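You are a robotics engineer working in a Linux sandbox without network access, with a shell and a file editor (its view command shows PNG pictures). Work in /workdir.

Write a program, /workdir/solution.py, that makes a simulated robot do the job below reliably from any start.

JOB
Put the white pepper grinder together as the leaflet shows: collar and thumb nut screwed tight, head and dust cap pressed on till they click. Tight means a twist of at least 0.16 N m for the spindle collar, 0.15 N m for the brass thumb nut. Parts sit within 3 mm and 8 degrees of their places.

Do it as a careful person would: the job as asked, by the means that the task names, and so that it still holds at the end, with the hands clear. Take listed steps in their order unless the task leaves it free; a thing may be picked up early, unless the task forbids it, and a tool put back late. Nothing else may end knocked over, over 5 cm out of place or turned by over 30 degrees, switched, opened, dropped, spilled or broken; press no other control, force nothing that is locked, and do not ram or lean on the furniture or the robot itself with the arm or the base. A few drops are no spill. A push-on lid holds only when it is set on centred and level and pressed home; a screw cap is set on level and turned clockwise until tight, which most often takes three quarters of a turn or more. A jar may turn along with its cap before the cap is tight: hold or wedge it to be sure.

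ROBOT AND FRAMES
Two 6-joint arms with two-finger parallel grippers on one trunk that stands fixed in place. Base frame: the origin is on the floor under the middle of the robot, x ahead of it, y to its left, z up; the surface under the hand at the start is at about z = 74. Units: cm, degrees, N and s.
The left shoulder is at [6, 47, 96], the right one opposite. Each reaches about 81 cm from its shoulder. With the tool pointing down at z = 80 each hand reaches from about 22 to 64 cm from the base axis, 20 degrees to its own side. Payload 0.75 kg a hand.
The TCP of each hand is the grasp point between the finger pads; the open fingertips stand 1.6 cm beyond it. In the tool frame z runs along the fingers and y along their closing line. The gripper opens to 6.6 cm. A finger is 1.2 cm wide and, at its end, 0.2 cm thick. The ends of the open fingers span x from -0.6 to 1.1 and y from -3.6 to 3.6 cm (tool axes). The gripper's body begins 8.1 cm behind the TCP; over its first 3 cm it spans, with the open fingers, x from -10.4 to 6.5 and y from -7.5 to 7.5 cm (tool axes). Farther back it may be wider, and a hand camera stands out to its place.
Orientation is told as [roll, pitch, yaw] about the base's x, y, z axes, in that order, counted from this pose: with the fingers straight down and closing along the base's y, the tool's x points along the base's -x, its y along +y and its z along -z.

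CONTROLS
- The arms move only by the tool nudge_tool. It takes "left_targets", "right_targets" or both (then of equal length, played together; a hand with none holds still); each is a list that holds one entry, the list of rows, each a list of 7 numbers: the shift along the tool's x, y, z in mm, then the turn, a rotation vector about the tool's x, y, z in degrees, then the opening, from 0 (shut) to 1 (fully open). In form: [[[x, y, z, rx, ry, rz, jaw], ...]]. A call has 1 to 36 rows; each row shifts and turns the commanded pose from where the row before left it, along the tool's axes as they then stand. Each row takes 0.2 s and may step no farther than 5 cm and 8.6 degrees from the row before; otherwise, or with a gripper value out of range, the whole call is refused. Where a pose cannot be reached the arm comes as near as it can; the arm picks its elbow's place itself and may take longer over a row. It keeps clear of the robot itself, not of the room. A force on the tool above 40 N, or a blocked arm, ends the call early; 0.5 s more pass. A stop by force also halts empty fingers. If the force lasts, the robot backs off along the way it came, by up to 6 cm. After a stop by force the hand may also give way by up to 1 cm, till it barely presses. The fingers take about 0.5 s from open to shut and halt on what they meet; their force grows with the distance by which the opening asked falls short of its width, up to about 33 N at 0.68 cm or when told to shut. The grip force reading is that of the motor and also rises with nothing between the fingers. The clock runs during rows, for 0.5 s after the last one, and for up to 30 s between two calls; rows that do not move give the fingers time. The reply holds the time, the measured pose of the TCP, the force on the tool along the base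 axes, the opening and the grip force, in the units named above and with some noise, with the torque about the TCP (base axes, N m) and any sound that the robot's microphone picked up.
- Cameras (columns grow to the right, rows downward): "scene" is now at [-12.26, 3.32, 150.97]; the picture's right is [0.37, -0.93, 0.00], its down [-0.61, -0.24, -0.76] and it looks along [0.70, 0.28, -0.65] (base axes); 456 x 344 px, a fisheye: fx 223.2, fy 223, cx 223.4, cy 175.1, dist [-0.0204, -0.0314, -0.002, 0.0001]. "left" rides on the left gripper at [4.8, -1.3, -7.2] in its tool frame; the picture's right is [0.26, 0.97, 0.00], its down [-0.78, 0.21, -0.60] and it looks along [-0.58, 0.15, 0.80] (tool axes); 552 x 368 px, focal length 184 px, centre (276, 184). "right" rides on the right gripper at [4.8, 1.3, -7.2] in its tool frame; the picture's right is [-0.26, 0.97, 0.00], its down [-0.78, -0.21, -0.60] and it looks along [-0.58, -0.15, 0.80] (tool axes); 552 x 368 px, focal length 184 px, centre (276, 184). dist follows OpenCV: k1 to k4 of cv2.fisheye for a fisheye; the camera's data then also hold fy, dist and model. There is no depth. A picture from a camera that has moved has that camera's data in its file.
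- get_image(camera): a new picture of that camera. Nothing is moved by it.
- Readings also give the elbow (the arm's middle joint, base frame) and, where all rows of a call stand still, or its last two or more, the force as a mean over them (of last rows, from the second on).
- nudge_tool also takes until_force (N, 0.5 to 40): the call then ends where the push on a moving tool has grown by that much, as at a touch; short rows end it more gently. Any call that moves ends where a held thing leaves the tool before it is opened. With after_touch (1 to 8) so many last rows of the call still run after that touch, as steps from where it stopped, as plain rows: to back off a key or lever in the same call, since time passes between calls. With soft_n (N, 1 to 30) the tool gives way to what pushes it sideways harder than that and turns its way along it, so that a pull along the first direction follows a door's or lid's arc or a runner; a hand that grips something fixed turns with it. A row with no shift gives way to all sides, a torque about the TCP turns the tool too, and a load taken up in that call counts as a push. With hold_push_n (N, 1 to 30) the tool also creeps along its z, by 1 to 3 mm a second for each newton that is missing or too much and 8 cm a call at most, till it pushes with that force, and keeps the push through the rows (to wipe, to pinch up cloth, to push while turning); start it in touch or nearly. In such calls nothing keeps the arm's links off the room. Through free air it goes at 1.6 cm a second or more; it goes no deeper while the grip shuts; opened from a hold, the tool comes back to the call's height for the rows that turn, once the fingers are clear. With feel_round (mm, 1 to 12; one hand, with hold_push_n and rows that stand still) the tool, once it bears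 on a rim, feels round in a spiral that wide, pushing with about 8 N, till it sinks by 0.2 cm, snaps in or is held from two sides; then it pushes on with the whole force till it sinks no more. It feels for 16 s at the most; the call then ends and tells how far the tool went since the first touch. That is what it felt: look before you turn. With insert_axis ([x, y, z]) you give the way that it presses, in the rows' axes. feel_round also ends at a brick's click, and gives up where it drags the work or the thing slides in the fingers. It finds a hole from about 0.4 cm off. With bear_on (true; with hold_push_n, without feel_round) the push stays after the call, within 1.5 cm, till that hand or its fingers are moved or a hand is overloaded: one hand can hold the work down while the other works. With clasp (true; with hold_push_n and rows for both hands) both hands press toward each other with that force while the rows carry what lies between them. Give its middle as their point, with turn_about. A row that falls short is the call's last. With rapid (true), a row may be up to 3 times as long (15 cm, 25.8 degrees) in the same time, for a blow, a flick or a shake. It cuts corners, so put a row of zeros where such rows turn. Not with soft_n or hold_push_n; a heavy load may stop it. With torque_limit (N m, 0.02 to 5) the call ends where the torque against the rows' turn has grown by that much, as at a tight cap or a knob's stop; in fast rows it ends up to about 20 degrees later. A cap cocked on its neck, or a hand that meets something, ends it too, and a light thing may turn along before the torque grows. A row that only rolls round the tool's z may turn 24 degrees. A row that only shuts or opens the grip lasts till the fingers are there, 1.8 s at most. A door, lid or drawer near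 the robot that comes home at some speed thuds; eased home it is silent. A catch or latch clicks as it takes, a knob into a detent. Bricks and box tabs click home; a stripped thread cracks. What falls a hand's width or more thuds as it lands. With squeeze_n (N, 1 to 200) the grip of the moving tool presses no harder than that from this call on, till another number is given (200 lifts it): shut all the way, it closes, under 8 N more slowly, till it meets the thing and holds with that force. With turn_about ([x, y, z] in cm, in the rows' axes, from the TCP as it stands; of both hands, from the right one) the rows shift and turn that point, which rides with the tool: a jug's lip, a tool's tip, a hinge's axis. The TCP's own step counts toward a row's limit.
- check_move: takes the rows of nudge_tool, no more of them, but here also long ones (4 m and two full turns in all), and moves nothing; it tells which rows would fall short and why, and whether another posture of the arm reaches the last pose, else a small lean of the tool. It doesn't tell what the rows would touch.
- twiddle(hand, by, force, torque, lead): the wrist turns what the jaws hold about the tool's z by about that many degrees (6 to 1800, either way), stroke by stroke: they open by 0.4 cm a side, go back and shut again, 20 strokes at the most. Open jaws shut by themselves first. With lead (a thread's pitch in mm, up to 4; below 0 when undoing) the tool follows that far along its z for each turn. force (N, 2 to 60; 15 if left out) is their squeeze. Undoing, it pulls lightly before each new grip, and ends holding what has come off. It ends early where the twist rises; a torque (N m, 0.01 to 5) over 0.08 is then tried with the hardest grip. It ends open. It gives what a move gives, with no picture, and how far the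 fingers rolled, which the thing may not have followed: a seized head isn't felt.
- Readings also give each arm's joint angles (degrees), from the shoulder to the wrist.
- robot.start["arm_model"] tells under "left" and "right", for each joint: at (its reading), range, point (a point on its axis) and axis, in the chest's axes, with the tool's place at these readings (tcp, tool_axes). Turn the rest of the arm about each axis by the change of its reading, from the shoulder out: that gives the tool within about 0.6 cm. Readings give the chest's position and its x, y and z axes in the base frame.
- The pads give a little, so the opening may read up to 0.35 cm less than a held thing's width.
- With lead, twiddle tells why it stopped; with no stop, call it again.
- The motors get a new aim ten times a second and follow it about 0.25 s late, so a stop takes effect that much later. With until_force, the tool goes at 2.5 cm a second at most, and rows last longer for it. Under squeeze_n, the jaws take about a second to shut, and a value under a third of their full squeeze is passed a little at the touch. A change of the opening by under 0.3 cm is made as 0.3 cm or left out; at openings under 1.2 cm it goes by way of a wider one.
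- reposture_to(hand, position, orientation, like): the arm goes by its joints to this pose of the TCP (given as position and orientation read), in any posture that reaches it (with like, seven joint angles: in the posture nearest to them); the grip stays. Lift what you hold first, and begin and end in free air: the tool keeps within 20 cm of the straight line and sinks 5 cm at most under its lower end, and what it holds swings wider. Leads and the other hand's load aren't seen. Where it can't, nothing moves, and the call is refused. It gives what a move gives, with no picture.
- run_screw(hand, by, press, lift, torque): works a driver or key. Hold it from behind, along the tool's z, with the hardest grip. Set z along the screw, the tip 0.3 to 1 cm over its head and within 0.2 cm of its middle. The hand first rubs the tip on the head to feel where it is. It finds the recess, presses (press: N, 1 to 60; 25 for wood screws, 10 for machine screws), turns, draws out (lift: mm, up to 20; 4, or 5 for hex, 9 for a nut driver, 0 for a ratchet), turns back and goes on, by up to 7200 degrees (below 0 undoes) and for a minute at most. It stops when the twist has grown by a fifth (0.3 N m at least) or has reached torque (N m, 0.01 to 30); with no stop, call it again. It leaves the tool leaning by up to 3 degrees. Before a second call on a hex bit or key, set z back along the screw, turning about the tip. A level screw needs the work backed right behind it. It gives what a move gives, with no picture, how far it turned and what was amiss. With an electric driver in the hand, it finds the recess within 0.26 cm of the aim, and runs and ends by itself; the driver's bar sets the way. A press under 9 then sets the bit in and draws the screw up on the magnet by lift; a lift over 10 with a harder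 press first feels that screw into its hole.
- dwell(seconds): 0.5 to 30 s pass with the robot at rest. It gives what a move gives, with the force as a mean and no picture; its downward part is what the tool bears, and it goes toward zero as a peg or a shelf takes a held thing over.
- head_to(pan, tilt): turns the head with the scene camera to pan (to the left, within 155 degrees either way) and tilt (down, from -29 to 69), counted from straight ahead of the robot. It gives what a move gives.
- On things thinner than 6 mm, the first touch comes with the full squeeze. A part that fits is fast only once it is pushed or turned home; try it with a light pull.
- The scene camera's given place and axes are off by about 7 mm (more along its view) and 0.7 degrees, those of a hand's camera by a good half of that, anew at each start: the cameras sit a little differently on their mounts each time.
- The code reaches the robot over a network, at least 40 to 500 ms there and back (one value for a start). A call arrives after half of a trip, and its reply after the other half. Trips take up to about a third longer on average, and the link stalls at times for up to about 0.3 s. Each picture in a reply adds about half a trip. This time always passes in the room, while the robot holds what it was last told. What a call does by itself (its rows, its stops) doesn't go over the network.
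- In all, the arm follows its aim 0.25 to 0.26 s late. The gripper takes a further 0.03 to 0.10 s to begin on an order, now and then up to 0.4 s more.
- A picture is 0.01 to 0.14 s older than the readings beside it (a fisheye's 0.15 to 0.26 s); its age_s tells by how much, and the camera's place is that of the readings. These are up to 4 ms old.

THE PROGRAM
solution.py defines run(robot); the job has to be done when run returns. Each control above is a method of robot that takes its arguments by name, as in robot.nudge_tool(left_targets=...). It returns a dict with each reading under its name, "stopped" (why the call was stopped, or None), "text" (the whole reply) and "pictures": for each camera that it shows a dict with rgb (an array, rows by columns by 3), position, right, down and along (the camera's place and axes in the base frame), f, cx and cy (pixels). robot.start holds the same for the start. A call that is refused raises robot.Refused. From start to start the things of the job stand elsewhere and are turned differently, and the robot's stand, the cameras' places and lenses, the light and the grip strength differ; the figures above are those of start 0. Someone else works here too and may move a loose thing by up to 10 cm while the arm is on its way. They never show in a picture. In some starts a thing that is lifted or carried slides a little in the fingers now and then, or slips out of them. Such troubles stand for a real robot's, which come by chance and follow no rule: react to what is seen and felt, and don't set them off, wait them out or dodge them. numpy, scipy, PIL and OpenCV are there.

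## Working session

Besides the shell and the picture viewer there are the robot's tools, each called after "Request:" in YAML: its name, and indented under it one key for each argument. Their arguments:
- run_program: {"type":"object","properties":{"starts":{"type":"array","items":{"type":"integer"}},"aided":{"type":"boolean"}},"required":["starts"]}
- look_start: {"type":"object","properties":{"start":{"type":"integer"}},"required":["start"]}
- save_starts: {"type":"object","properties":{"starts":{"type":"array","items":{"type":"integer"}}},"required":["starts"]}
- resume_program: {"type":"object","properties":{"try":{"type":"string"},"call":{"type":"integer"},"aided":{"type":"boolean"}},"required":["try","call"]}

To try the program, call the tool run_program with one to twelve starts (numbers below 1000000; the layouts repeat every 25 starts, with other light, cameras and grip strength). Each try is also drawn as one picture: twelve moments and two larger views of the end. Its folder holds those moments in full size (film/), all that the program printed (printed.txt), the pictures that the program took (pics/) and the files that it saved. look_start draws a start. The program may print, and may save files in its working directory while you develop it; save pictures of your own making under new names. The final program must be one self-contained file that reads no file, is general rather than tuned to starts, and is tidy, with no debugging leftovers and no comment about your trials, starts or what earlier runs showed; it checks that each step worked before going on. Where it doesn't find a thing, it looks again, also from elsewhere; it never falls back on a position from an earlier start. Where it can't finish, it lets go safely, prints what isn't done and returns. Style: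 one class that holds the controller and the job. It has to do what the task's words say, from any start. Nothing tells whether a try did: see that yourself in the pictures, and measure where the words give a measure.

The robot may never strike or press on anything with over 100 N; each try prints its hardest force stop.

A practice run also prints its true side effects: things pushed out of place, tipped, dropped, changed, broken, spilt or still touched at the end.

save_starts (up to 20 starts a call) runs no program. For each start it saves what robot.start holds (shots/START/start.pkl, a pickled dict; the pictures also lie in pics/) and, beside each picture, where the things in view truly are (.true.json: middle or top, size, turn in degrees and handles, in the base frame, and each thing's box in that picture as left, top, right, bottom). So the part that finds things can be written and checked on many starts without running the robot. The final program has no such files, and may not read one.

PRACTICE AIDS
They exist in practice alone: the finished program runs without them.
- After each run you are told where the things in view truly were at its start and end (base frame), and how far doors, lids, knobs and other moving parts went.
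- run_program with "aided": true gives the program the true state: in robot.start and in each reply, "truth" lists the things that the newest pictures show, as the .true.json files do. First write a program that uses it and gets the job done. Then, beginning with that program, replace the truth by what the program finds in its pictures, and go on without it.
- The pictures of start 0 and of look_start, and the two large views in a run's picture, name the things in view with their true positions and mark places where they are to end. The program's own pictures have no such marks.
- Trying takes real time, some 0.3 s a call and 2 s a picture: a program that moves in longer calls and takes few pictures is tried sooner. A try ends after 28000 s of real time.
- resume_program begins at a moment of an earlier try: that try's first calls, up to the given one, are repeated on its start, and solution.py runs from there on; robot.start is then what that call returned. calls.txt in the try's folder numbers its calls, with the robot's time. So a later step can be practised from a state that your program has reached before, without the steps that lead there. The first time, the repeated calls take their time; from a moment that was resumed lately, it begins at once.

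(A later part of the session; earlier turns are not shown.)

```bash
cd /workdir; cat dev/p4.py
```

```text
    # -------------------------------------------------------------- the stack

    def on_axis(self, height):
        return carry(self.pose("jar"), [0, 0, height])

    def in_stack(self, name):
        """Where a part's foot is in the jar's frame."""
        return carry(inverse(self.pose("jar")), self.pose(name)[:3, 3])

    def rest_on_stack(self, name):
        self.assume(name, self.pose("jar") @ frame([0, 0, HEIGHTS[name][0]]), [0.08, 0.08, 0.2, 2.5, 2.5, 0], "jar")
        self.unsure.discard(name)

    def off_spot(self):
        return np.linalg.norm(self.on_axis(0) - WORK_SPOT)

    def confirm_stack(self, *hands):
        """Makes sure with these hands' cameras that the jar still stands at the work spot."""
        for spread in (0.4, 1.0, 1.0):
            if all([self.look(hand).get("jar", True) for hand in hands]):
                break
            self.stand("jar", spread)
        else:
            self.lost.add("jar")
        if "jar" in self.lost or self.off_spot() > 3:
            raise Trouble("the jar is not where it was")

    def side_frame(self, hand, height, lean, back):
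        """Tool frame that points at the jar's axis from the side."""
        yaw = -75 * SIDE[hand]
        return leaning(self.on_axis(height) - back * turn([0, 0, yaw])[:, 0], yaw, lean)

    def watch(self, hand):
        """Stations a hand so that its camera sees the stack from the side, after a look whether the way is free."""
        if not self.is_at(hand, self.side_frame(hand, *WATCH)):
            self.opening[hand] = FULL_OPENING
            self.park(hand)
            self.swing(hand, self.side_frame(hand, *LOOKOUT))
            self.confirm_stack(hand)
            self.swing(hand, self.side_frame(hand, *WATCH))
        self.confirm_stack(hand)

    def place_jar(self):
        """Has the jar stand where both hands can work on it."""
        if not self.find("jar"):
            raise Trouble("the jar is nowhere to be seen")
        if self.parent["jar"] or self.off_spot() > 2.2:
            hand = self.fetch("jar")
            self.put_down(hand, "jar", WORK_SPOT)
            self.confirm_stack(hand)
            self.park(hand)

    def see_held(self, hand, name):
        """Looks at a held part from both sides, allowing for more and more of a slide in the fingers."""
        for slide in (0.15, 1, 2.5):
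            self.loosen(name, slide * SLIDE)
            if any([self.look(each).get(name) for each in (hand, OTHER[hand])]):
                return

    def align(self, hand, name, height):
        """Holds a part on the stack's axis at a height."""
        for _ in range(4):
            self.bring(hand, name, self.on_axis(height), step=0.5, within=0.08)
            self.see_held(hand, name)
            if np.hypot(*self.in_stack(name)[:2]) < 0.09:
                return

    def sink(self, hand, name, height):
        """Lowers a part along the stack's axis; tells whether it got to the height."""
        highest = height + (0.22 if name == "nut" else 0.4)
        self.lower(hand, name, self.on_axis(height - 0.15))
        if self.in_stack(name)[2] > highest - 0.05:
            self.lower(hand, name, self.on_axis(height - 0.35))
            self.see_held(hand, name)
        return self.in_stack(name)[2] < highest

    def slide_on(self, hand, name):
        """Leads a part past the edges of the stack to where it rests; tells whether it got there."""
        rest = HEIGHTS[name][0]
        for entry in ENTRIES[name]:
            self.align(hand, name, entry + 0.45)
            if entry - rest > 1.5 and not self.sink(hand, name, entry - 0.7):
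                return False
        return self.sink(hand, name, rest)

    def set_on(self, hand, name):
        """Carries a held part over the stack, sets it on and lets go."""
        above = ENTRIES[name][0] + 1.8
        if np.hypot(*self.in_stack(name)[:2]) > 3:
            beside = self.on_axis(above) + [8, 11 * SIDE[hand], 0]
            self.transport(hand, name, beside)
            self.watch(OTHER[hand])
            self.bring(hand, name, beside)
            self.loosen(name, SLIDE)
            self.confirm_stack(hand, OTHER[hand])
        for _ in range(3):
            self.bring(hand, name, self.on_axis(above), self.heading(hand, self.on_axis(0)), step=1.0)
            self.watch(OTHER[hand])
            self.loosen(name, SLIDE)
            self.see_held(hand, name)
            if self.slide_on(hand, name):
                break
            self.bring(hand, name, self.on_axis(above - 1.2), step=0.4)
            self.stand("jar")
        else:
            self.let_go(hand)
            raise Trouble(f"the {name} does not go on")
        self.press(hand, 0)
        self.rest_on_stack(name)
        self.set_opening(hand, self.open_for(name))
        self.stand("jar")
        self.draw_up(hand)

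    def take_off(self, hand, name):
        """Lifts a part that sits badly off the stack, while the other hand holds the jar down."""
        self.hold_jar(OTHER[hand])
        if not self.take(hand, name):
            raise Trouble(f"the {name} cannot be taken off again")
        self.bring(hand, name, self.on_axis(ENTRIES[name][0] + 1.8), step=0.4)
        self.free_jar(OTHER[hand])

    def draw_up(self, hand):
        """Lifts the open fingers straight up, clear of the stack."""
        tool = self.tool(hand)
        self.move(hand, shifted(tool, [0, 0, max(0, self.on_axis(SPINDLE_TOP + 4.2)[2] - tool[2, 3])]), step=0.7)

    def hover(self, hand, name, swing=0):
        """Brings a hand over the stack, as it would stand before gripping a part there."""
        yaw = self.heading(hand, self.on_axis(0)) + swing
        self.swing(hand, self.grip_frame(name, yaw, 20, frame(self.on_axis(SPINDLE_TOP + 3))))

    def sits(self, hand, name, low, high):
        """Looks whether a part on the stack stands straight, with its foot between these heights."""
        slack, tilt = SLACK.get(name, (0.3, 5))
        sightings = 0
        for swing, spread in SECOND_LOOKS:
            if swing is not None:
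                self.hover(hand, name, swing)
            self.loosen(name, spread)
            if [self.look(each).get(name) for each in (hand, OTHER[hand])][0]:
                if self.pose(name)[2, 2] > np.cos(tilt * RAD) and low - slack < self.in_stack(name)[2] < high + slack:
                    return True
                sightings += 1
            if sightings > 1:
                break
        if not sightings:
            self.lose(name, self.on_axis(0) + [5, 5 * SIDE[hand], 0])
            self.doubt(name)
            raise Trouble(f"the {name} is not on the grinder")
        return False

    def clicked(self):
        return any("snap" in sound or "click" in sound for sound in self.sounds)

    def push_home(self, hand, name):
        """Presses on a part's top with the fingertips, harder and harder, until it clicks."""
        def fingertips(gap):
            height = self.in_stack(name)[2] + length(name) + gap
            tcp = self.on_axis(height + FINGERTIP)
            return leaning(tcp, self.heading(hand, tcp), 0) @ frame([-PAD_MIDDLE, 0, 0])

        self.opening[hand] = SNAP_FITS[name]
        self.move(hand, fingertips(1.3), step=1.0)
        self.look(hand)
        self.move(hand, fingertips(0.35), step=0.3, within=0.12)
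        joints = self.path(hand, fingertips(0), 1, np.eye(4))[-1]
        for force in range(4, 30, 3):
            if self.press(hand, force, joints) or self.clicked():
                break
        self.press(hand, 0)
        self.stand("jar")
        self.draw_up(hand)
        self.loosen(name, [0.05, 0.05, 0.4, 2, 2, 0])

    # --------------------------------------------------------------- screwing

    def hold_jar(self, hand):
        self.watch(hand)
        for back, rise, step in ((8, 2, 1.5), (4.4, 0.8, 0.7)):
            self.move(hand, self.side_frame(hand, 6.3 + rise, 85, back), step)
            self.look(hand)
        self.move(hand, self.side_frame(hand, 6.4, 85, 0.9), step=0.4, within=0.2)
        self.set_opening(hand, 0)
        if not self.grips(hand, "jar"):
            raise Trouble("the jar cannot be held")
        self.press(hand, 4)

    def free_jar(self, hand):
        self.press(hand, 0)
        self.set_opening(hand, FULL_OPENING)
        self.stand("jar")
        self.move(hand, shifted(self.tool(hand) @ frame([0, 0, -7]), [0, 0, 1.5]), step=0.7)
        self.move(hand, self.side_frame(hand, *WATCH), step=1.5)

    def screwing_frame(self, hand, name, rise, offset):
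        """Upright tool frame round a part, at the heading that the hand has."""
        tcp = self.pose(name)[:3, 3] + [0, 0, GRIPS[name][1] + FINGERTIP + rise]
        return leaning(tcp, yaw_and_lean(self.tool(hand))[0], 0) @ frame([-offset, 0, 0])

    def twist(self, hand):
        return self.reading[hand + "_torque"][2]

    def tighten(self, hand, name, idle, room):
        """Turns on in small steps till the twist is firm; gives the highest twist that two steps in a row had."""
        twists, peak = [0], 0
        for count in range(min(16, int(room / 3))):
            self.roll(hand, 3)
            if not self.grips(hand, name):
                break
            twists.append(self.twist(hand) - idle)
            peak = max(peak, min(twists[-2:]))
            if peak > FIRM_TWIST or (count > 4 and max(twists[-4:]) < 0.06):
                break
        return peak

    def screw(self, hand, name):
        """Screws a part down stroke by stroke while the other hand holds the jar."""
        stroke, most = THREADS[name]
        first = 160 if hand == "left" else 160 - stroke
        self.hold_jar(OTHER[hand])
        self.opening[hand] = self.open_for(name)
        self.move(hand, self.screwing_frame(hand, name, 1.6, 0.1), step=1.0)
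        turned, idle, peaks = 0, [0.05], []
        while not peaks or (peaks[-1] < FIRM_TWIST and sum(peak > LEAST_TWIST for peak in peaks) < 3):
            if turned > most or len(peaks) > 12:
                raise Trouble(f"the {name} does not get tight")
            self.roll(hand, SIDE[hand] * (self.joints[hand][5] - first))
            self.loosen("jar", [0.1, 0.1, 0.02, 0.1, 0.1, 0])
            self.loosen(name, [0, 0, 0.1, 0, 0, 0])
            self.look(hand)
            seating = bool(peaks) and peaks[-1] > 0.08
            self.move(hand, self.screwing_frame(hand, name, 0, PAD_MIDDLE if seating else 0.15), step=0.4, within=0.12)
            self.press(hand, 0)
            self.set_opening(hand, 0)
            if self.grips(hand, name):
                self.press(hand, 3)
                if seating or self.roll(hand, stroke, step=6, torque_limit=0.12) or self.twist(hand) > np.median(idle) + 0.1:
                    room = stroke + 12 - abs(self.joints[hand][5] - first)
                    peaks.append(self.tighten(hand, name, np.median(idle), room))
                else:
                    idle.append(self.twist(hand))
            turned += max(30, abs(self.joints[hand][5] - first))
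            self.press(hand, 0)
            self.set_opening(hand, self.open_for(name))
        self.loosen(name, [0, 0, 0.15, 0, 0, 0])
        self.draw_up(hand)
        self.free_jar(OTHER[hand])

    # ---------------------------------------------------------------- the job

    def survey(self):
        """Calibrates both hand cameras and looks for all parts."""
        for hand in HANDS:
            self.sync(hand)
        for hand in HANDS:
            self.overview(hand, np.array([55, 24 * SIDE[hand]]))
            self.calibrate_mount(self.picture(hand))
        self.search(*SHAPES)

    def mount(self, name):
        """Gets a part to rest on the stack, and a hand to stand over it; gives that hand."""
        if not self.find(name):
            # If it is not on the table, it can only be on the stack.
            self.rest_on_stack(name)
        hand = self.hand_for(name)
        self.watch(OTHER[hand])
        if self.parent[name] == "jar":
            self.opening[hand] = self.open_for(name)
            self.hover(hand, name)
        else:
            hand = self.fetch(name)
            self.sounds.clear()
            self.set_on(hand, name)
        rest, home = HEIGHTS[name]
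        if not self.sits(hand, name, home, rest):
            self.take_off(hand, name)
            self.set_on(hand, name)
            if not self.sits(hand, name, home, rest):
                raise Trouble(f"the {name} does not sit straight")
        return hand

    def fit(self, name):
        """One step of the leaflet."""
        self.place_jar()
        if name == "jar":
            return
        hand, home = self.mount(name), HEIGHTS[name][1]
        if name in THREADS:
            self.screw(hand, name)
        elif name in SNAP_FITS and not self.clicked():
            self.push_home(hand, name)
            if not self.clicked():
                self.take_off(hand, name)
                self.let_go(hand)
                raise Trouble(f"the {name} has not clicked")
        if (name in THREADS or name in SNAP_FITS) and not self.sits(hand, name, home, home):
            raise Trouble(f"the {name} is not home")
        self.park(hand)

    def clear_hand(self, hand):
        """Draws a hand back from the stack and lets go of it; a part that is being carried is kept."""
        tool = self.tool(hand)
        near = "jar" in self.parent and np.linalg.norm((tool[:3, 3] - self.on_axis(0))[:2]) < 7
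        self.sync(hand)
        if not self.held(hand):
            self.set_opening(hand, FULL_OPENING)
        if near and not self.held(hand) and tool[2, 2] > -0.4:
            self.free_jar(hand)
        elif near and self.held(hand) != "jar":
            self.draw_up(hand)
        if not self.held(hand):
            self.park(hand)

    def let_go(self, hand):
        """Stands whatever a hand still holds on the table, and parks the hand."""
        name = self.held(hand)
        if name:
            self.put_down(hand, name, WORK_SPOT if name == "jar" else self.free_spot(hand, name))
        self.park(hand)

    def attempt(self, step, *arguments):
        """Runs a step; tells whether it worked."""
        try:
            step(*arguments)
        except (Trouble, self.robot.Refused) as trouble:
            print(trouble)
            return False
        return True

    def persist(self, step, *arguments):
        """Tries a step several times, with the hands cleared in between; tells whether it worked."""
        for _ in range(5):
            if self.attempt(step, *arguments):
                return True
            for hand in sorted(HANDS, key=lambda hand: self.tool(hand)[2, 2]):
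                self.attempt(self.clear_hand, hand)
            self.setbacks += 1
            self.distrust()
        return False

    def assemble(self):
        if self.persist(self.survey):
            for name in SHAPES:
                if not self.persist(self.fit, name):
                    break
                self.done.append(name)
        for hand in HANDS:
            self.persist(self.let_go, hand)
        missing = [name for name in SHAPES if name not in self.done]
        print("Not done: " + ", ".join(missing) if missing else "The grinder is assembled.")
```

```bash
cd /workdir; cat dev/p3.py
```

```text
    def look(self, hand, seek=()):
        """Takes a picture and updates the parts in it; tells for each that should show whether it did.

        The jar counts as seen if two parts of the stack are. The parts to seek are
        searched for all over the picture if they are not at their places.
        """
        view = self.picture(hand)
        eye = self.camera(hand)[0][:3, 3]
        distance = {name: np.linalg.norm(self.pose(name)[:3, 3] - eye) for name in self.known() if name not in self.unsure}
        found = {}
        for name in sorted(distance, key=lambda name: (name in ("jar", "spring"), distance[name])):
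            fit = distance[name] < 36 and self.measure(view, name)
            if fit:
                found[name] = self.accept(view, name, fit)
        stack = [seen for name, seen in found.items() if self.root(name) == "jar"]
        if stack:
            found["jar"] = sum(stack) >= min(len(stack), 2)
        if seek:
            self.map_rims(view)
        for name in seek:
            if not found.get(name):
                found[name] = self.discover(view, name)
        return found

    def looks_like(self, view, name, pose):
        """Whether the picture has a part's lines at this pose, or for the clear jar the colour of its corns."""
        if name == "jar":
            corns = self.values_at(view, self.likeness(view, name), name, pose, faces(name))
            return len(corns) < 25 or corns.mean() > LEAST_CORNS
        blurry = name == "spring" and (self.parent[name] == view["hand"] or self.fallen[name])
        return blurry or self.agreement(view, name, pose).mean() > LEAST_AGREEMENT

    def accept(self, view, name, fit):
        """Takes a fit in, unless it is poor, far from the estimate, or has a part sunk into the stack."""
        if fit["quality"] - 0.008 * fit["surprise"] < LEAST_QUALITY.get(name, 0.33) or fit["surprise"] > 25:
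            return False
        if not self.looks_like(view, name, fit["pose"]):
            return False
        before = self.state.copy(), self.cov.copy()
        self.absorb(*fit["update"])
        if self.parent[name] == "jar" and self.in_stack(name)[2] < HEIGHTS[name][1] - 0.45:
            self.state, self.cov = before
            return False
        return True

    def locate(self, view, name, pose):
        """Begins the estimate of a resting part with what a picture shows."""
        self.assume(name, pose, on_ground(pose, 0.15))
        fit = self.measure(view, name, spread=on_ground(pose, 0.15))
        self.loosen(name, on_ground(pose, 2))
        if fit and name not in self.unsure:
            self.absorb(*fit["update"])

    def discover(self, view, name):
        """Searches a picture for a part; a jar whose corns are covered is told by what it bears."""
        mark = next((part for part in ("head", "collar") if self.parent.get(part) == name), name)
        rise = 0 if mark == name else self.in_stack(mark)[2]
        score, pose = self.spot(view, mark, TABLE + rise if name == "jar" else None)
        if score < (0.15 if name in self.unsure else LEAST_SCORE.get(name, 0.27)):
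            return False
        self.locate(view, name, shifted(pose, [0, 0, -rise]))
        return True

    def weigh(self, view, name, guess):
        """Fits a guess at how a part rests; gives the fitted pose, how clearly it shows, and its merit."""
        quality, pose = self.measure_resting(view, name, guess)
        agreement = self.agreement(view, name, pose)
        merit = quality * agreement.mean() * len(agreement) ** 0.55
        return pose, quality * agreement.mean(), merit * (1 + 0.5 * self.hollow(view, name, pose) * (name == "cap"))

    def viewpoints(self, hand, name):
        """Three tool frames round a part, as low as the things about it allow."""
        middle, obstacles = waist(name, self.pose(name)), self.obstacles(name)
        for height in (7, 9, 12, 16, 20):
            tools = [leaning(middle + [0, 0, height], self.heading(hand, middle) + swing, 20 - abs(swing) / 6)
                     for swing in range(-70, 71, 10)]
            tools = [tool for tool in tools
                     if self.clearance(tool, FULL_OPENING, obstacles) > 1.2 and self.posture(hand, tool) is not None]
            if len(tools) > 3:
                return tools[0], tools[-1], tools[len(tools) // 2]
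        return ()

    def inspect(self, hand, name):
        """Learns from three sides how a part that may have fallen rests; tells whether it is there at all."""
        place = ground_under(name, self.pose(name))
        self.decoys.append(place[:2])
        guesses = self.ways_to_rest(name, place)
        merits, clearness = np.zeros(len(guesses)), np.zeros(len(guesses))
        self.opening[hand] = FULL_OPENING
        for tool in self.viewpoints(hand, name):
            self.swing(hand, tool)
            view = self.picture(hand)
            self.map_rims(view)
            poses, clarity, merit = zip(*(self.weigh(view, name, guess) for guess in guesses))
            merits, clearness = merits + merit, clearness + np.divide(clarity, 3)
        if clearness[merits.argmax()] < LEAST_CLARITY.get(name, 0.14):
            return False
        self.decoys.pop()
        self.unsure.discard(name)
        self.locate(view, name, poses[merits.argmax()])
        return True

    def overview(self, hand, place):
        """Brings a hand's camera over a place on the table."""
        yaw = self.heading(hand, place)
        if not self.held(hand):
            self.opening[hand] = FULL_OPENING
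        for back in (7, 11, 16, 22):
            tool = leaning(np.r_[place[:2], 93] - back * turn([0, 0, yaw])[:, 0], yaw, 18)
            if self.posture(hand, tool) is not None:
                return self.swing(hand, tool)

    def search(self, *names):
        """Looks for parts from one place after another, first near where they were last."""
        places = [np.array([x, y * side], float) for x, y in SEARCH_PLACES for side in (1, -1)]
        if names[0] in self.parent:
            last = self.pose(names[0])[:2, 3]
            places = sorted([last, *places], key=lambda place: np.linalg.norm(place - last))
        for place in places:
            missing = [name for name in SEARCH_ORDER if name not in self.known() and name not in self.done[1:]]
            if not set(names) & set(missing):
                return
            hand = "left" if place[1] > 0 else "right"
            self.park(OTHER[hand])
            self.rise(hand)
            self.overview(hand, place)
            self.look(hand, seek=missing)

    def find(self, name):
        """Tells whether a part's place is known or can be found, be the part upright or not."""
        if self.reading["time"] > PATIENCE:
            raise Trouble("the job has taken too long")
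        self.search(name)
        if name not in self.known():
            self.doubt(name)
            self.decoys.clear()
            self.search(name)
        return name in self.known()

    def doubt(self, name):
        """Notes that a part may have fallen over."""
        if TILTS[name]:
            self.unsure.add(name)

    # --------------------------------------------------------------- handling

    def grip_frame(self, name, yaw, lean, pose=None):
        """Tool frame that holds a part, where it is or at a given pose."""
        _, tips, behind, _ = GRIPS[name]
        pose = self.pose(name) if pose is None else pose
        point = waist(name, pose)
        point[2] = max(point[2], lowest(name, pose) + tips + behind * np.cos(lean * RAD) + 0.5 * abs(np.sin(lean * RAD)))
        return leaning(point, yaw, lean) @ frame([-PAD_MIDDLE, 0, behind - FINGERTIP])

    def surface(self, names):
        """Points on the surfaces of parts."""
        return np.vstack([np.zeros((0, 3))] + [carry(self.pose(name), circle(radius, height, 12))
                                               for name in names for radius, height in SHAPES[name]["outline"]])

    def obstacles(self, name):
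        """Points on everything that stands about, apart from a part and what it bears."""
        others = [other for other in self.known()
                  if name not in (other, self.root(other)) and self.parent[self.root(other)] is None]
        rims = PLAN[self.rims]
        return np.vstack([self.surface(others), np.c_[rims, np.full(len(rims), TRAY_RIM)], ROBOT_FRONT])

    def clearance(self, tool, opening, points, ground=TRAY_RIM, fingers=True):
        """Least distance from the hand to the points, and from its body to the level of the ground."""
        boxes = np.array(BODY_BOXES, float)
        bottom = tool[2, 3] + np.minimum(boxes[:, 0] * tool[2, :3], boxes[:, 1] * tool[2, :3]).sum(1).min()
        if fingers:
            finger = np.array(FINGER_BOXES) + [0, opening / 2, 0]
            boxes = np.vstack([boxes, finger, finger * [1, -1, 1]])
        outside = np.abs(carry(inverse(tool), points)[:, None] - boxes.mean(1)) - np.abs(boxes[:, 1] - boxes[:, 0]) / 2
        distance = np.linalg.norm(outside.clip(0), axis=2) + outside.max(2).clip(None, 0)
        return min(distance.min(), bottom - ground)

    def posture(self, hand, tool):
        """Joint angles for a tool frame with the forearm unrolled, if the arm need not stretch out for it."""
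        heading = self.heading(hand, tool[:3, 3])
        radial = leaning(tool[:3, 3], heading, np.arccos(np.clip(-tool[2, 2], -1, 1)) / RAD)
        joints = np.array([-heading * SIDE[hand], 25, 85, 0, 45, 0])
        for pose in (radial, tool):
            solved = self.solve(hand, pose, joints)
            joints = joints if solved is None else solved
        return solved if solved is not None and solved[2] > 36 and abs(solved[3]) < 100 else None

    def goal(self, hand, tool):
        joints = self.posture(hand, tool)
        if joints is None:
            raise Trouble(f"the {hand} hand cannot reach {np.round(tool[:3, 3])}")
        return joints

    def swing(self, hand, tool):
        """Moves a hand to a tool frame, over the top of whatever stands in the way."""
        obstacles = self.obstacles(None)
        way = [self.calibrated(hand, joints)[0] for joints in np.linspace(self.joints[hand], self.goal(hand, tool), 14)[1:-1]]
        if min(self.clearance(pose, self.opening[hand], obstacles, TABLE) for pose in way) < 0.7:
            self.rise(hand, CRUISE)
            self.sweep(hand, self.goal(hand, shifted(tool, [0, 0, max(0, CRUISE - tool[2, 3])])))
        self.sweep(hand, self.goal(hand, tool))

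    def sweep(self, hand, goal):
        """Moves by the joints, so that the wrist may pass its straight position."""
        pitches = self.joints[hand][4], goal[4]
        if min(pitches) < 10 and max(pitches) > -10:
            self.reposture(hand, self.chain(hand, goal - self.play[hand][0])[0], goal)
        for step in (3.0, 1.5, 1.0):
            way = np.abs((goal - self.joints[hand]) * [1.3, 1.3, 1, 0.5, 0.5, 0.5]).max()
            if not self.follow(hand, np.linspace(self.joints[hand], goal, int(way / step) + 2)[1:]):
                return
        raise Trouble(f"the {hand} arm is blocked")

    def rise(self, hand, height=90):
        """Draws a hand up out of whatever stands on the table."""
        tool = self.tool(hand)
        if tool[2, 3] < height - 1:
            self.move(hand, shifted(tool, [0, 0, height - tool[2, 3]]), step=1.2)

    def is_at(self, hand, tool):
        miss = inverse(self.tool(hand)) @ tool
        return np.linalg.norm(miss[:3, 3]) < 2 and np.linalg.norm(turn_vector(miss[:3, :3])) < 8

    def park(self, hand):
        tool = leaning([40, 19 * SIDE[hand], 93], -30 * SIDE[hand], 15)
        if not self.is_at(hand, tool):
            self.rise(hand)
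            self.swing(hand, tool)

    def tumble(self, name, yaw, lean):
        """The lean that brings a part, gripped like this, nearest to upright, and the tilt that it then settles at."""
        ahead, _, up = turn([0, 0, -yaw]) @ self.pose(name)[:3, 2]
        for goal in (0, *TILTS[name]):
            for side in (1, -1):
                exact = lean + wrapped(np.arctan2(ahead, up) / RAD - side * goal)
                possible = np.clip(exact, min(TUMBLE_LEANS), max(TUMBLE_LEANS))
                if abs(possible - exact) < (14 if goal else 34):
                    return possible, goal
        return lean, 180

    def grip_options(self, hand, name):
        """Headings and leans from which a part can be gripped, each with its cost."""
        pose, fallen = self.pose(name), self.fallen[name]
        heading = self.heading(hand, pose[:3, 3])
        yaws = [(heading + swing, 0) for swing in range(-90, 91, 15)]
        if fallen and not level(pose):
            askew = [(0, 0), (14, 1.5), (-14, 1.5)] + ([(90, 4)] if name in FLAT_ENDED and lying(pose) else [])
            yaws = [(tilt_and_yaw(pose)[1] + end + angle, cost) for end in (0, 180) for angle, cost in askew]
        for yaw, cost in yaws:
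            swing = abs(wrapped(yaw - heading))
            for rank, lean in enumerate(TUMBLE_LEANS if fallen else JAR_LEANS if name == "jar" else LEANS):
                left = self.tumble(name, yaw, lean)[1] if fallen else 0
                yield cost + swing / 60 + 0.2 * rank + left / 45, swing, yaw, lean

    def room(self, name, tool, opening, obstacles):
        """Least distance that the hand keeps on its way to a grip; far below zero if it would pinch something."""
        between = np.abs(carry(inverse(tool), obstacles) - [PAD_MIDDLE, 0, 0]) < [0.4, opening / 2, FINGERTIP]
        if between.all(1).any():
            return -np.inf
        own = self.surface([part for part in self.known() if name in (part, self.root(part))])
        ground = TRAY_RIM if lowest(name, self.pose(name)) > TABLE + 0.2 else TABLE
        way = [self.before_grip(name, tool, distance) for distance in (0, 2, 4, 7, 10)]
        return min(*(self.clearance(pose, opening, obstacles, ground) for pose in way),
                   self.clearance(tool, self.width(name, tool), obstacles, ground),
                   self.clearance(tool, 0, own, ground, fingers=False) + 0.5)

    def choose_grip(self, hand, name):
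        """Heading, lean and opening at which the hand reaches a part with most room, if there are any.

        After setbacks chance has a say, so that a grip that fails is not chosen for ever.
        """
        random, obstacles, options = np.random.default_rng(self.setbacks), self.obstacles(name), []
        for cost, swing, yaw, lean in self.grip_options(hand, name):
            cost += 0.6 * min(self.setbacks, 5) * random.random()
            tool = self.grip_frame(name, yaw, lean)
            for opening, risk in ((self.open_for(name), 0), (self.width(name, tool) + 0.7, 2.5)):
                room = self.room(name, tool, opening, obstacles)
                if room > -0.35:
                    options.append((cost + risk - 2 * min(room, 1.2) - 6 * min(room, 0.3), swing, yaw, lean, opening))
                if room > 0.3:
                    break
        for _, swing, yaw, lean, opening in sorted(options):
            tool = self.grip_frame(name, yaw, lean)
            postures = [self.posture(hand, pose) for pose in (tool, self.before_grip(name, tool, 10))]
            if all(joints is not None and (swing < 5 or abs(joints[4]) > 24) for joints in postures):
                return yaw, lean, opening
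        return None

    def before_grip(self, name, tool, distance):
        """The jar is approached along the fingers and from above, all else from straight above."""
        return shifted(tool, distance * (unit([0, 0, 0.3] - tool[:3, 2]) if name == "jar" else np.array([0, 0, 1])))

    def by_ends(self, name, tool):
        return abs(self.pose(name)[:3, 2] @ tool[:3, 1]) > 0.7

    def width(self, name, tool):
        """How wide a part is between the fingers."""
        return length(name) if self.by_ends(name, tool) else GRIPS[name][0]

    def hold(self, hand, name):
        """Ties a part that has just been gripped to the tool, centred between the fingers."""
        tool, part = self.tool(hand), self.pose(name)
        if not self.by_ends(name, tool):
            axis = unit(part[:3, 2] - tool[:3, 1] * (part[:3, 2] @ tool[:3, 1]))
            height = (tool[:3, 3] - part[:3, 3]) @ part[:3, 2]
            gripped = carry(part, [0, 0, height])
            gripped -= tool[:3, 1] * ((gripped - tool[:3, 3]) @ tool[:3, 1])
            part = frame(gripped - height * axis, np.c_[np.cross(tool[:3, 1], axis), tool[:3, 1], axis])
        self.assume(name, part, [0.15, 0.05, 0.15, 1.0, 3.0, 0], hand)

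    def grips(self, hand, name):
        return -0.65 < self.reading[hand + "_grip_width"] - self.width(name, self.tool(hand)) < 0.03

    def lose(self, name, place):
        self.assume(name, frame([*place[:2], TABLE]), [3, 3, 0, 0, 0, 0])
        self.lost.add(name)

    def check_grip(self, hand):
        name = self.held(hand)
        if name and self.reading[hand + "_grip_width"] < self.width(name, self.tool(hand)) - 0.75:
            if name != "jar" and np.hypot(*self.in_stack(name)[:2]) < 2:
                self.rest_on_stack(name)
            else:
                self.lose(name, self.pose(name)[:3, 3])
                self.doubt(name)
            raise Trouble(f"the {name} has slipped out of the hand")

    def open_for(self, name):
        return min(FULL_OPENING, GRIPS[name][0] + 1.6)

    def take(self, hand, name):
        """Closes in on a part, seeing on the way that it is still there, and grips it."""
        for _ in range(3):
            choice = self.choose_grip(hand, name)
            if not choice:
                return False
            *grip, opening = choice
            self.opening[hand] = opening
            above = self.before_grip(name, self.grip_frame(name, *grip), 10)
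            if self.is_at(hand, above):
                break
            self.swing(hand, above)
            if not self.look(hand, seek=[] if self.parent[name] or self.fallen[name] else [name]).get(name, True):
                return False
        for distance, step, within in ((6, 1.5, None), (2.8, 1.0, 0.4), (0, 0.4, 0.15)):
            self.move(hand, self.before_grip(name, self.grip_frame(name, *grip), distance), step, within)
            if not self.look(hand).get(name, True) and distance:
                return False
        self.set_opening(hand, 0)
        if not self.grips(hand, name):
            self.set_opening(hand, opening)
            self.doubt(name)
            return False
        self.hold(hand, name)
        self.setbacks = 0
        return True

    def hand_for(self, name):
        """The hand that holds a part, else a free one that can take it, by preference the nearer."""
        if self.parent[name] in HANDS:
            return self.parent[name]
        near = "left" if self.pose(name)[1, 3] > 0 else "right"
        hands = [hand for hand in (near, OTHER[near]) if not self.held(hand)]
        return next((hand for hand in hands if self.choose_grip(hand, name)), hands[0])

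    def pick_up(self, hand, name):
        """Takes a part, after a closer look if it may have fallen; else gives it up as lost."""
        apart = {each: np.linalg.norm((self.pose(name) - self.tool(each))[:2, 3]) for each in HANDS}
        if name == "jar" or name in self.unsure or self.fallen[name] or apart[OTHER[hand]] < 24:
            self.park(OTHER[hand])
        if apart[hand] > 20 or self.tool(hand)[2, 2] > -0.6:
            self.park(hand)
        if not (self.inspect(hand, name) if name in self.unsure else self.take(hand, name)):
            if self.setbacks or self.fallen[name]:
                self.doubt(name)
            self.setbacks += 1
            self.lose(name, waist(name, self.pose(name)))
            self.move(hand, self.before_grip(name, self.tool(hand), 5), step=1.0)

    def fetch(self, name):
        """Gets a part into a hand, upright, looking for it anew whenever it is not where it was."""
        for _ in range(14):
            if not self.find(name):
                raise Trouble(f"the {name} is nowhere to be seen")
            hand = self.hand_for(name)
            if self.held(hand) != name:
                self.pick_up(hand, name)
            elif self.fallen[name]:
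                self.put_down(hand, name, self.free_spot(hand, name))
            else:
                return hand
        raise Trouble(f"the {name} cannot be picked up")

    def upright(self, hand, name, foot, yaw=None):
        """Pose and offset with which move() sets the footing of a held part level at this point."""
        offset = inverse(self.tool(hand)) @ self.footing(name)
        across = offset[:3, :3].T @ [0, 1, 0]
        offset = offset @ frame(axes=turn([0, 0, np.arctan2(-across[0], across[1]) / RAD]))
        return frame(foot, turn([0, 0, yaw_and_lean(self.tool(hand))[0] if yaw is None else yaw])), offset

    def bring(self, hand, name, foot, yaw=None, step=1.5, within=None):
        pose, offset = self.upright(hand, name, foot, yaw)
        self.move(hand, pose, step, within, offset)

    def route(self, hand, name, goal, height):
        """Corners (x, y, z, yaw) of a held part's way: the hand swings in line with the arm as soon as it can."""
        start = self.footing(name)[:3, 3]
        swing = wrapped(yaw_and_lean(self.tool(hand))[0] - self.heading(hand, start))
        corners = [(start, swing)]
        if name != "jar" and abs(swing) > 12:
            for place in np.linspace(start, goal, 12):
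                foot, offset = self.upright(hand, name, [*place[:2], height], self.heading(hand, place))
                if self.posture(hand, foot @ inverse(offset)) is not None:
                    break
            corners += [(place, 0)] if np.allclose(place, start) else [(place, swing), (place, 0)]
        corners.append((goal, swing if name == "jar" else 0))
        return np.array([[*place[:2], height, self.heading(hand, place) + angle] for place, angle in corners])

    def transport(self, hand, name, goal):
        """Lifts a part as high as the things on the way demand, and carries it."""
        obstacles, to_tool = self.obstacles(name), inverse(self.upright(hand, name, goal)[1])
        for height in np.arange(TABLE + 1.6 if name == "jar" else TRAY_RIM + 1.3, 93, 1.0):
            corners = self.route(hand, name, goal, height)
            way = np.vstack([np.linspace(*leg, 12)[1:] for leg in zip(corners, corners[1:])])
            tools = [frame(foot, turn([0, 0, yaw])) @ to_tool for *foot, yaw in way]
            room = min(self.clearance(tool, GRIPS[name][0], obstacles) for tool in tools)
            tall = obstacles[obstacles[:, 2] > height - 1.1]
            apart = np.linalg.norm(tall[:, None, :2] - way[:, :2], axis=2)
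            if room > 1 and (apart > SHAPES[name]["patch"][0] + 1.5).all():
                break
        self.bring(hand, name, corners[0, :3], step=0.6, within=0.4)
        for *foot, yaw in corners[1:]:
            self.bring(hand, name, foot, yaw, step=1.0)

    def lower(self, hand, name, foot):
        pose, offset = self.upright(hand, name, foot)
        return self.follow(hand, self.path(hand, pose, 0.25, offset), learn=False)

    def free_spot(self, hand, name):
        """A place on the bare table with room for the hand at all leans."""
        def room(place):
            tools = [leaning(place + [0, 0, 2.5], self.heading(hand, place), lean) for lean in TUMBLE_LEANS]
            return min(self.clearance(tool, FULL_OPENING, obstacles, TABLE) for tool in tools)

        obstacles = self.obstacles(name)
        places = [np.array([x, y * SIDE[hand], TABLE]) for x, y in FREE_SPOTS]
        return max(places, key=lambda place: min(room(place), 1))

    def touch_down(self, hand, name):
        """Lowers a held part until the table bears it, also if it has slid in the fingers."""
        start, way = self.tool(hand), lowest(name, self.pose(name)) - TABLE + 0.4
        for depth in np.linspace(max(way - 2.6, 0), way, int(min(way, 2.6) / 0.5) + 2)[1:]:
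            path = self.path(hand, shifted(start, [0, 0, -depth]), 0.3, np.eye(4))
            if self.follow(hand, path, learn=False) or self.tool(hand)[2, 3] > start[2, 3] - depth + 0.7:
                break
        self.press(hand, 0)

    def put_down(self, hand, name, place):
        """Sets a held part on the bare table, as near to upright as the wrist can turn it, and draws back."""
        self.transport(hand, name, place)
        if self.fallen[name]:
            self.turn_over(hand, name, place)
        else:
            self.loosen(name, SLIDE)
            self.look(hand)
            self.bring(hand, name, [*place[:2], min(self.pose(name)[2, 3], TABLE + 2.4)], step=0.6)
        self.touch_down(hand, name)
        if name == "jar":
            self.stand(name)
        else:
            self.assume(name, resting(name, [*waist(name, self.pose(name))[:2], TABLE]), [1, 1, 0, 0, 0, 0])
            self.doubt(name)
        self.set_opening(hand, self.open_for(name))
        self.look(hand)
        self.move(hand, self.before_grip(name, self.tool(hand), 9), step=0.8)

    def turn_over(self, hand, name, place):
        """Tumbles a held part toward upright, a little above a place."""
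        tool = self.tool(hand)
        yaw, lean = yaw_and_lean(tool)
        offset = frame(carry(inverse(tool), waist(name, self.pose(name))))
        goal = leaning(place + [0, 0, SHAPES[name]["patch"][0] + 2.4], yaw, self.tumble(name, yaw, lean)[0])
        self.move(hand, goal, offset=offset)

    def press(self, hand, force, joints=None):
        """Aims the joints so that the hand stays at these angles, or where it is, and presses straight down."""
        joints = self.joints[hand] if joints is None else joints
        tool, per_joint, _ = self.calibrated(hand, joints)
        levers = -(per_joint[2] + np.cross(per_joint[3:].T, tool[:3, 3])[:, 2]) / RAD / 100
        middle, half = self.play[hand]
        aimed = joints - middle + force * levers / STIFFNESS
        aimed[1] += half[1] * np.sign(force)
        path = np.linspace(self.joints_for(hand, self.aim[hand], joints), aimed, 3)[1:]
        return self.send(hand, [self.chain(hand, joints)[0] for joints in path])

    def roll(self, hand, angle, step=7.5, **options):
        """Rolls the wrist, clockwise from above for a positive angle."""
        count = int(np.ceil(abs(angle) / step))
        start = self.aim[hand]
        return self.send(hand, [start @ frame(axes=turn([0, 0, angle * (i + 1) / count])) for i in range(count)], **options)
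```

```bash
cd /workdir; cat dev/p1.py
```

```text
"""Assembles the pepper grinder: jar, collar, spring, cone, ring, head, nut, cap.

Units are cm, degrees, N and N m. Frames are 4 x 4 matrices. The arms' readings
are a few degrees off, so one Kalman filter holds the calibration of both arms and
cameras together with the places of all parts; it is fed with the edges that the
hand cameras see.
"""
import cv2
import numpy as np
from scipy.spatial import ConvexHull
from scipy.spatial.transform import Rotation

HANDS = ("left", "right")
SIDE = {"left": 1, "right": -1}
OTHER = {"left": "right", "right": "left"}
JOINTS = [0, 1, 3, 4, 5, 6]
RAD = np.pi / 180
TOOL_DOWN = np.diag([-1.0, 1.0, -1.0])
FULL_OPENING = 6.6
TABLE = 74.0
TRAY_FLOOR = 74.4
TRAY_RIM = 75.4

# Standard deviations of each arm's calibration terms before anything is seen.
CALIBRATION = {
    "base": [0.6, 0.6, 0.6, 0.4, 0.4, 0.4],
    "joint": [0.5, 0.5, 0.5, 2.5, 2.5, 2.5],
    "sag": [0.4, 0.4, 0.6],
    "local": [0.08, 0.08, 0.08, 0.2, 0.2, 0.2],
    "mount": [0.5, 0.5, 0.5, 0.45, 0.45, 0.45],
}
CAMERA_PLACE = np.array([4.83, -1.28, -7.25])
CAMERA_AXES = np.array([[0.2565, 0.9666, 0], [-0.7757, 0.206, -0.5966], [-0.5767, 0.1528, 0.8025]])

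# A joint rests at its aim + middle -/+ half, by the way it came.
PLAY_MIDDLE = [0, 1.4, 0.35, 0, 0.1, 0]
PLAY_HALF = [0.12, 1.22, 0.47, 0.15, 0.25, 0.12]
STIFFNESS = np.array([0.6, 3.0, 2.6, 0.15, 0.45, 0.15])  # N m a degree

#@SHAPES

class Trouble(Exception):
    """A step has not worked."""


def turn(vector):
    """Rotation matrix of a rotation vector in degrees."""
    return cv2.Rodrigues(np.asarray(vector, float) * RAD)[0]


def turn_vector(matrix):
    return Rotation.from_matrix(matrix).as_rotvec(degrees=True)


def frame(position=(0, 0, 0), axes=np.eye(3)):
    matrix = np.eye(4)
    matrix[:3, :3], matrix[:3, 3] = axes, position
    return matrix


def small_motion(six):
    return frame(six[:3], turn(six[3:]))


def inverse(matrix):
    return frame(-matrix[:3, :3].T @ matrix[:3, 3], matrix[:3, :3].T)


def carry(matrix, points):
    return np.asarray(points) @ matrix[:3, :3].T + matrix[:3, 3]


def shifted(matrix, shift):
    return frame(shift) @ matrix


def twists(matrix):
    """World twists of unit shifts along, and turns about, the axes of a frame."""
    axes = matrix[:3, :3]
    moments = np.cross(matrix[:3, 3], axes.T).T
    return np.block([[axes, moments * RAD], [np.zeros((3, 3)), axes * RAD]])


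def leaning(position, yaw, lean):
    """Tool frame whose fingers lean from straight down toward the heading yaw."""
    return frame(position, turn([0, 0, yaw]) @ turn([0, -lean, 0]) @ TOOL_DOWN)


def unit(vectors):
    return vectors / (np.linalg.norm(vectors, axis=-1, keepdims=True) + 1e-9)


def wrapped(angle):
    return (angle + 180) % 360 - 180


def ramp(values, low, high):
    return np.clip((values - low) / (high - low), 0, 1)


def circle(radius, height, count):
    angles = np.linspace(0, 2 * np.pi, count, endpoint=False)
    return np.c_[radius * np.cos(angles), radius * np.sin(angles), np.full(count, height)]


def disc(radius):
    return cv2.getStructuringElement(cv2.MORPH_ELLIPSE, (2 * radius + 1,) * 2)


def length(name):
    return max(height for _, height in SHAPES[name]["outline"])


def lowest(name, pose):
    """Height of a part's lowest point."""
    radius, height = np.transpose(SHAPES[name]["outline"])
    return pose[2, 3] + ((height - height.min()) * pose[2, 2] - radius * np.hypot(*pose[:2, 2])).min()


def faces(name):
    """Points on a part's faces, in its own frame."""
    outline = np.array(SHAPES[name]["outline"], float)
    pairs = [(a, b) for a, b in zip(outline, np.roll(outline, -1, 0)) if a[0] + b[0] > 0.6]
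    rings = [a + share * (b - a) for a, b in pairs for share in (0.25, 0.75)]
    return np.vstack([circle(radius, height, int(6 + 6 * radius)) for radius, height in rings])


def waist(name, pose):
    return carry(pose, [0, 0, GRIPS[name][3]])


def ground_under(name, pose):
    return np.r_[waist(name, pose)[:2], lowest(name, pose)]


def resting(name, place, tilt=0, yaw=0):
    """Pose of a part that rests on the ground, its waist over a place and its top tilted toward yaw."""
    pose = frame(axes=turn([0, 0, yaw]) @ turn([0, tilt, 0]))
    return shifted(pose, place - ground_under(name, pose))


def tilt_and_yaw(pose):
    """Undoes the turn in resting()."""
    return np.arccos(pose[2, 2].clip(-1, 1)) / RAD, np.arctan2(pose[1, 2], pose[0, 2]) / RAD


def level(pose):
    return abs(pose[2, 2]) > 0.98


def lying(pose):
    return abs(pose[2, 2]) < 0.5


def on_ground(pose, slack):
    """Spread of a pose that stands, lies or is propped up, and may be shifted and turned like that."""
    if level(pose):
        return [slack, slack, 0.02, 0.1, 0.1, 0]
    if lying(pose):
        return [0.05, slack, slack, 25 * slack, 2, 0]
    return [slack, slack, slack / 2, 14 * slack, 14 * slack, 0]


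def yaw_and_lean(tool):
    """Undoes leaning()."""
    yaw = np.arctan2(-tool[0, 1], tool[1, 1]) / RAD
    ahead, _, up = turn([0, 0, -yaw]) @ tool[:3, 2]
    return yaw, np.arctan2(ahead, -up) / RAD


def project(view, points):
    """Pixels of points in the camera's frame, and which of them lie in the picture."""
    pixels = points[..., :2] / points[..., 2:].clip(0.1) * view["f"] + view["centre"]
    inside = (pixels > 4) & (pixels < np.array(view["rgb"].shape[1::-1]) - 5)
    return pixels, inside.all(-1) & (points[..., 2] > 1)


def sample(image, pixels):
    grid = np.asarray(pixels, np.float32).reshape(len(pixels), -1, 2)
    values = cv2.remap(image, grid, None, cv2.INTER_LINEAR, borderMode=cv2.BORDER_REPLICATE)
    return values.reshape(pixels.shape[:-1] + image.shape[2:])


class GrinderAssembly:
    def __init__(self, robot):
        self.robot = robot
        self.reading = start = robot.start
        self.slots, spread = {}, []
        for key, values in ([((h, k), v) for h in HANDS for k, v in CALIBRATION.items()]
                            + [(name, [0] * 6) for name in SHAPES]):
            self.slots[key] = slice(len(spread), len(spread) + len(values))
            spread += values
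        self.state = np.zeros(len(spread))
        self.cov = np.diag(np.square(spread))
        self.model = {h: self.read_model(h) for h in HANDS}
        self.joints = {h: self.read_joints(h, self.read_pose(h)) for h in HANDS}
        self.aim = {h: self.read_pose(h) for h in HANDS}
        self.opening = {h: start[h + "_grip_width"] for h in HANDS}
        self.play = {h: np.array([PLAY_MIDDLE, PLAY_HALF]) for h in HANDS}
        self.lens = {}
        for hand in HANDS:
            mirror = np.array([1, SIDE[hand], 1])
            axes = CAMERA_AXES * mirror * np.array([[SIDE[hand]], [1], [1]])
            self.lens[hand] = frame(CAMERA_PLACE * mirror, Rotation.from_matrix(axes.T).as_matrix())
        self.seen_at = dict(self.joints)
        self.parent, self.anchor, self.fallen = {}, {}, {}
        self.lost, self.unsure, self.decoys, self.setbacks = set(), set(), [], 0
        self.white, self.rims = {}, np.zeros(PLAN.shape[:2], bool)
        self.finger = ConvexHull(FINGER_HULL).equations
        self.solid = {}
        for name, shape in SHAPES.items():
            corners = [(r if r else -1, z + 0.5) for r, z in shape["outline"]]
            solid = cv2.fillPoly(np.zeros((550, 150), np.uint8), [np.int32(np.round(np.multiply(corners, 50)))], 1)
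            self.solid[name] = cv2.erode(solid, np.ones((3, 3), np.uint8))
        self.sounds, self.done = [], []

    # ------------------------------------------------------------ kinematics

    def read_model(self, hand):
        model = self.reading["arm_model"][hand]
        chest = frame(self.reading["chest position"], np.transpose(self.reading["chest axes"]))
        axes = Rotation.from_matrix(np.transpose(model["tool_axes"])).as_matrix()
        return {"at": np.array(model["at"])[JOINTS],
                "range": np.array(model["range"])[JOINTS],
                "point": carry(chest, model["point"])[JOINTS],
                "axis": unit(np.array(model["axis"])[JOINTS] @ chest[:3, :3].T),
                "tool": chest @ frame(model["tcp"], axes)}

    def read_pose(self, hand):
        axes = Rotation.from_euler("xyz", self.reading[hand + "_orientation"], degrees=True)
        return frame(self.reading[hand + "_position"], axes.as_matrix() @ TOOL_DOWN)

    def read_joints(self, hand, pose):
        """The joint readings, refined with the more finely read pose."""
        return self.joints_for(hand, pose, np.array(self.reading[hand + "_joint angles"])[JOINTS])

    def chain(self, hand, joints, base=np.eye(4)):
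        """Tool frame of the nominal arm and the world twists of its joints."""
        model, link = self.model[hand], base
        axes, points = [], []
        for axis, point, angle in zip(model["axis"], model["point"], joints - model["at"]):
            axes.append(link[:3, :3] @ axis)
            points.append(carry(link, point))
            rotation = turn(axis * angle)
            link = link @ frame(point - rotation @ point, rotation)
        return link @ model["tool"], np.hstack([np.cross(points, axes), axes]).T * RAD

    def joints_for(self, hand, pose, joints):
        """Joint angles near the given ones at which the arm reads this pose."""
        for _ in range(4):
            tool, jacobian = self.chain(hand, joints)
            jacobian[:3] += np.cross(jacobian[3:].T, tool[:3, 3]).T
            jacobian[3:] *= 20
            miss = np.r_[pose[:3, 3] - tool[:3, 3], 20 * RAD * turn_vector(pose[:3, :3] @ tool[:3, :3].T)]
            joints = joints + np.linalg.solve(jacobian.T @ jacobian + 2e-3 * np.eye(6), jacobian.T @ miss)
        return joints

    def term(self, *key):
        return self.state[self.slots[key]]

    def calibrated(self, hand, joints):
        """True tool frame, its twists per joint and its twists per term of the state."""
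        shoulder = frame(self.model[hand]["point"][1])
        base = shoulder @ small_motion(self.term(hand, "base")) @ inverse(shoulder)
        pitches = np.array([joints[1], joints[1] + joints[2] - 90, joints[1] + joints[2] + joints[4] - 90])
        loads = np.array([np.sin(pitches[0] * RAD), np.cos(pitches[1] * RAD), np.cos(pitches[2] * RAD)])
        bent = joints + self.term(hand, "joint")
        bent[[1, 2, 4]] += loads * self.term(hand, "sag")
        tool, per_joint = self.chain(hand, bent, base)
        tool = tool @ small_motion(self.term(hand, "local"))
        per_term = np.zeros((6, len(self.state)))
        per_term[:, self.slots[hand, "base"]] = twists(shoulder)
        per_term[:, self.slots[hand, "joint"]] = per_joint
        per_term[:, self.slots[hand, "sag"]] = per_joint[:, [1, 2, 4]] * loads
        per_term[:, self.slots[hand, "local"]] = twists(tool)
        return tool, per_joint, per_term

    def tool(self, hand):
        return self.calibrated(hand, self.joints[hand])[0]

    def solve(self, hand, pose, joints, offset=np.eye(4)):
        """Joint angles that bring tool @ offset to the pose, or None.

        Near a straight wrist the heading gives way, so that the forearm does not spin.
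        """
        low, high = self.model[hand]["range"].T + [[4], [-4]]
        weights = np.array([1, 1, 1, 20, 20, 2])
        for _ in range(40):
            tool, jacobian, _ = self.calibrated(hand, joints)
            place = tool @ offset
            jacobian[:3] += np.cross(jacobian[3:].T, place[:3, 3]).T
            miss = np.r_[pose[:3, 3] - place[:3, 3], RAD * turn_vector(pose[:3, :3] @ place[:3, :3].T)]
            calm = RAD * np.exp(-(joints[4] / 18) ** 2)
            rows = np.vstack([jacobian * weights[:, None], calm * np.eye(6)[3]])
            miss = np.r_[miss * weights, -calm * joints[3]]
            step = np.linalg.solve(rows.T @ rows + 2e-5 * np.eye(6), rows.T @ miss)
            largest = np.abs(step).max()
            joints = np.clip(joints + step * 15 / max(15, largest), low, high)
            if largest < 0.01:
                break
        return joints if np.abs(miss[:5]).max() < 0.15 else None

    def heading(self, hand, point):
        """Direction from the shoulder to a point."""
        x, y = np.asarray(point)[:2] - self.model[hand]["point"][1][:2]
        return np.arctan2(y, x) / RAD

    # ---------------------------------------------------------------- motion

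    def call(self, control, **arguments):
        self.reading = getattr(self.robot, control)(**arguments)
        for hand in HANDS:
            self.joints[hand] = self.read_joints(hand, self.read_pose(hand))
        self.sounds += [line for line in self.reading["text"].splitlines() if line.startswith("heard")]
        return self.reading

    def send(self, hand, aims, settle=2, **options):
        """Leads the commanded pose through the aims; tells whether it was stopped on the way."""
        rows, jaw = [], float(np.clip(self.opening[hand] / FULL_OPENING, 0, 1))
        for aim in aims:
            step = inverse(self.aim[hand]) @ aim
            vector = turn_vector(step[:3, :3])
            count = int(max(np.linalg.norm(step[:3, 3]) / 4.5, np.linalg.norm(vector) / 8)) + 1
            for i in range(count):
                shift = turn(-vector * i / count) @ step[:3, 3] * 10
                rows.append((np.r_[shift, vector] / count).tolist() + [jaw])
            self.aim[hand] = aim
        rows += [[0, 0, 0, 0, 0, 0, jaw]] * settle
        for first in range(0, len(rows), 36):
            reply = self.call("nudge_tool", **{hand + "_targets": [rows[first:first + 36]]}, **options)
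            if reply["stopped"]:
                self.aim[hand] = self.read_pose(hand)
                break
            if "out of reach" in reply["text"]:
                self.sync(hand)
                break
        self.check_grip(hand)
        return bool(reply["stopped"]) or "out of reach" in reply["text"]

    def reposture(self, hand, pose, joints):
        """Goes by the joints to a commanded pose; tells whether the robot agreed to."""
        angles = Rotation.from_matrix(pose[:3, :3] @ TOOL_DOWN).as_euler("xyz", degrees=True)
        try:
            self.call("reposture_to", hand=hand, position=pose[:3, 3].tolist(), orientation=angles.tolist(),
                      like=np.insert(joints, 2, 0).tolist())
        except self.robot.Refused:
            return False
        self.aim[hand] = self.read_pose(hand) if self.reading["stopped"] else pose
        return True

    def sync(self, hand):
        """Makes the commanded pose the one that is read."""
        self.aim[hand] = self.read_pose(hand)
        self.reposture(hand, self.aim[hand], self.joints[hand])

    def path(self, hand, pose, step, offset):
        """Joint angles along the straight way from here to the pose."""
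        joints = self.joints[hand]
        here = self.tool(hand) @ offset
        shift, vector = pose[:3, 3] - here[:3, 3], turn_vector(pose[:3, :3] @ here[:3, :3].T)
        count = int(max(np.linalg.norm(shift) / step, np.linalg.norm(vector) / 6)) + 1
        path = []
        for share in np.arange(1, count + 1) / count:
            between = frame(here[:3, 3] + share * shift, turn(share * vector) @ here[:3, :3])
            joints = self.solve(hand, between, joints, offset)
            if joints is None:
                raise Trouble(f"the {hand} hand cannot reach {np.round(pose[:3, 3])}")
            path.append(joints)
        return path

    def follow(self, hand, path, learn=True, **options):
        """Follows a joint path, aiming each joint ahead by its play."""
        middle, half = self.play[hand]
        held = self.joints[hand]
        aimed = self.joints_for(hand, self.aim[hand], held)
        aims, travel = [], np.zeros(6)
        for joints in path:
            moves = np.abs(joints - held) > 0.03
            way = np.sign(joints - held)
            travel = np.where(moves, np.where(way * travel > 0, travel, 0) + joints - held, travel)
            aimed = np.where(moves, joints - middle + way * half, aimed)
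            held = np.where(moves, joints, held)
            aims.append(self.chain(hand, aimed)[0])
        stopped = self.send(hand, aims, **options)
        if learn and not stopped:
            miss = np.clip(self.joints[hand] - held, -1, 1) * (travel != 0)
            middle += 0.45 * miss
            half -= 0.04 * miss * np.sign(travel)
        return stopped

    def move(self, hand, pose, step=2.0, within=None, offset=np.eye(4)):
        """Moves tool @ offset straight to the pose through free air, correcting until within reach."""
        for _ in range(4):
            stopped = self.follow(hand, self.path(hand, pose, step, offset))
            miss = np.linalg.norm((self.tool(hand) @ offset - pose)[:3, 3])
            if stopped:
                step = min(step, 0.7)
            elif within is None or miss < within:
                return
        if miss > 1:
            raise Trouble(f"the {hand} hand does not get to {np.round(pose[:3, 3])}")

    def set_opening(self, hand, width, **options):
        self.opening[hand] = width
        self.send(hand, [], settle=3, **options)
        return self.reading[hand + "_grip_width"]
```

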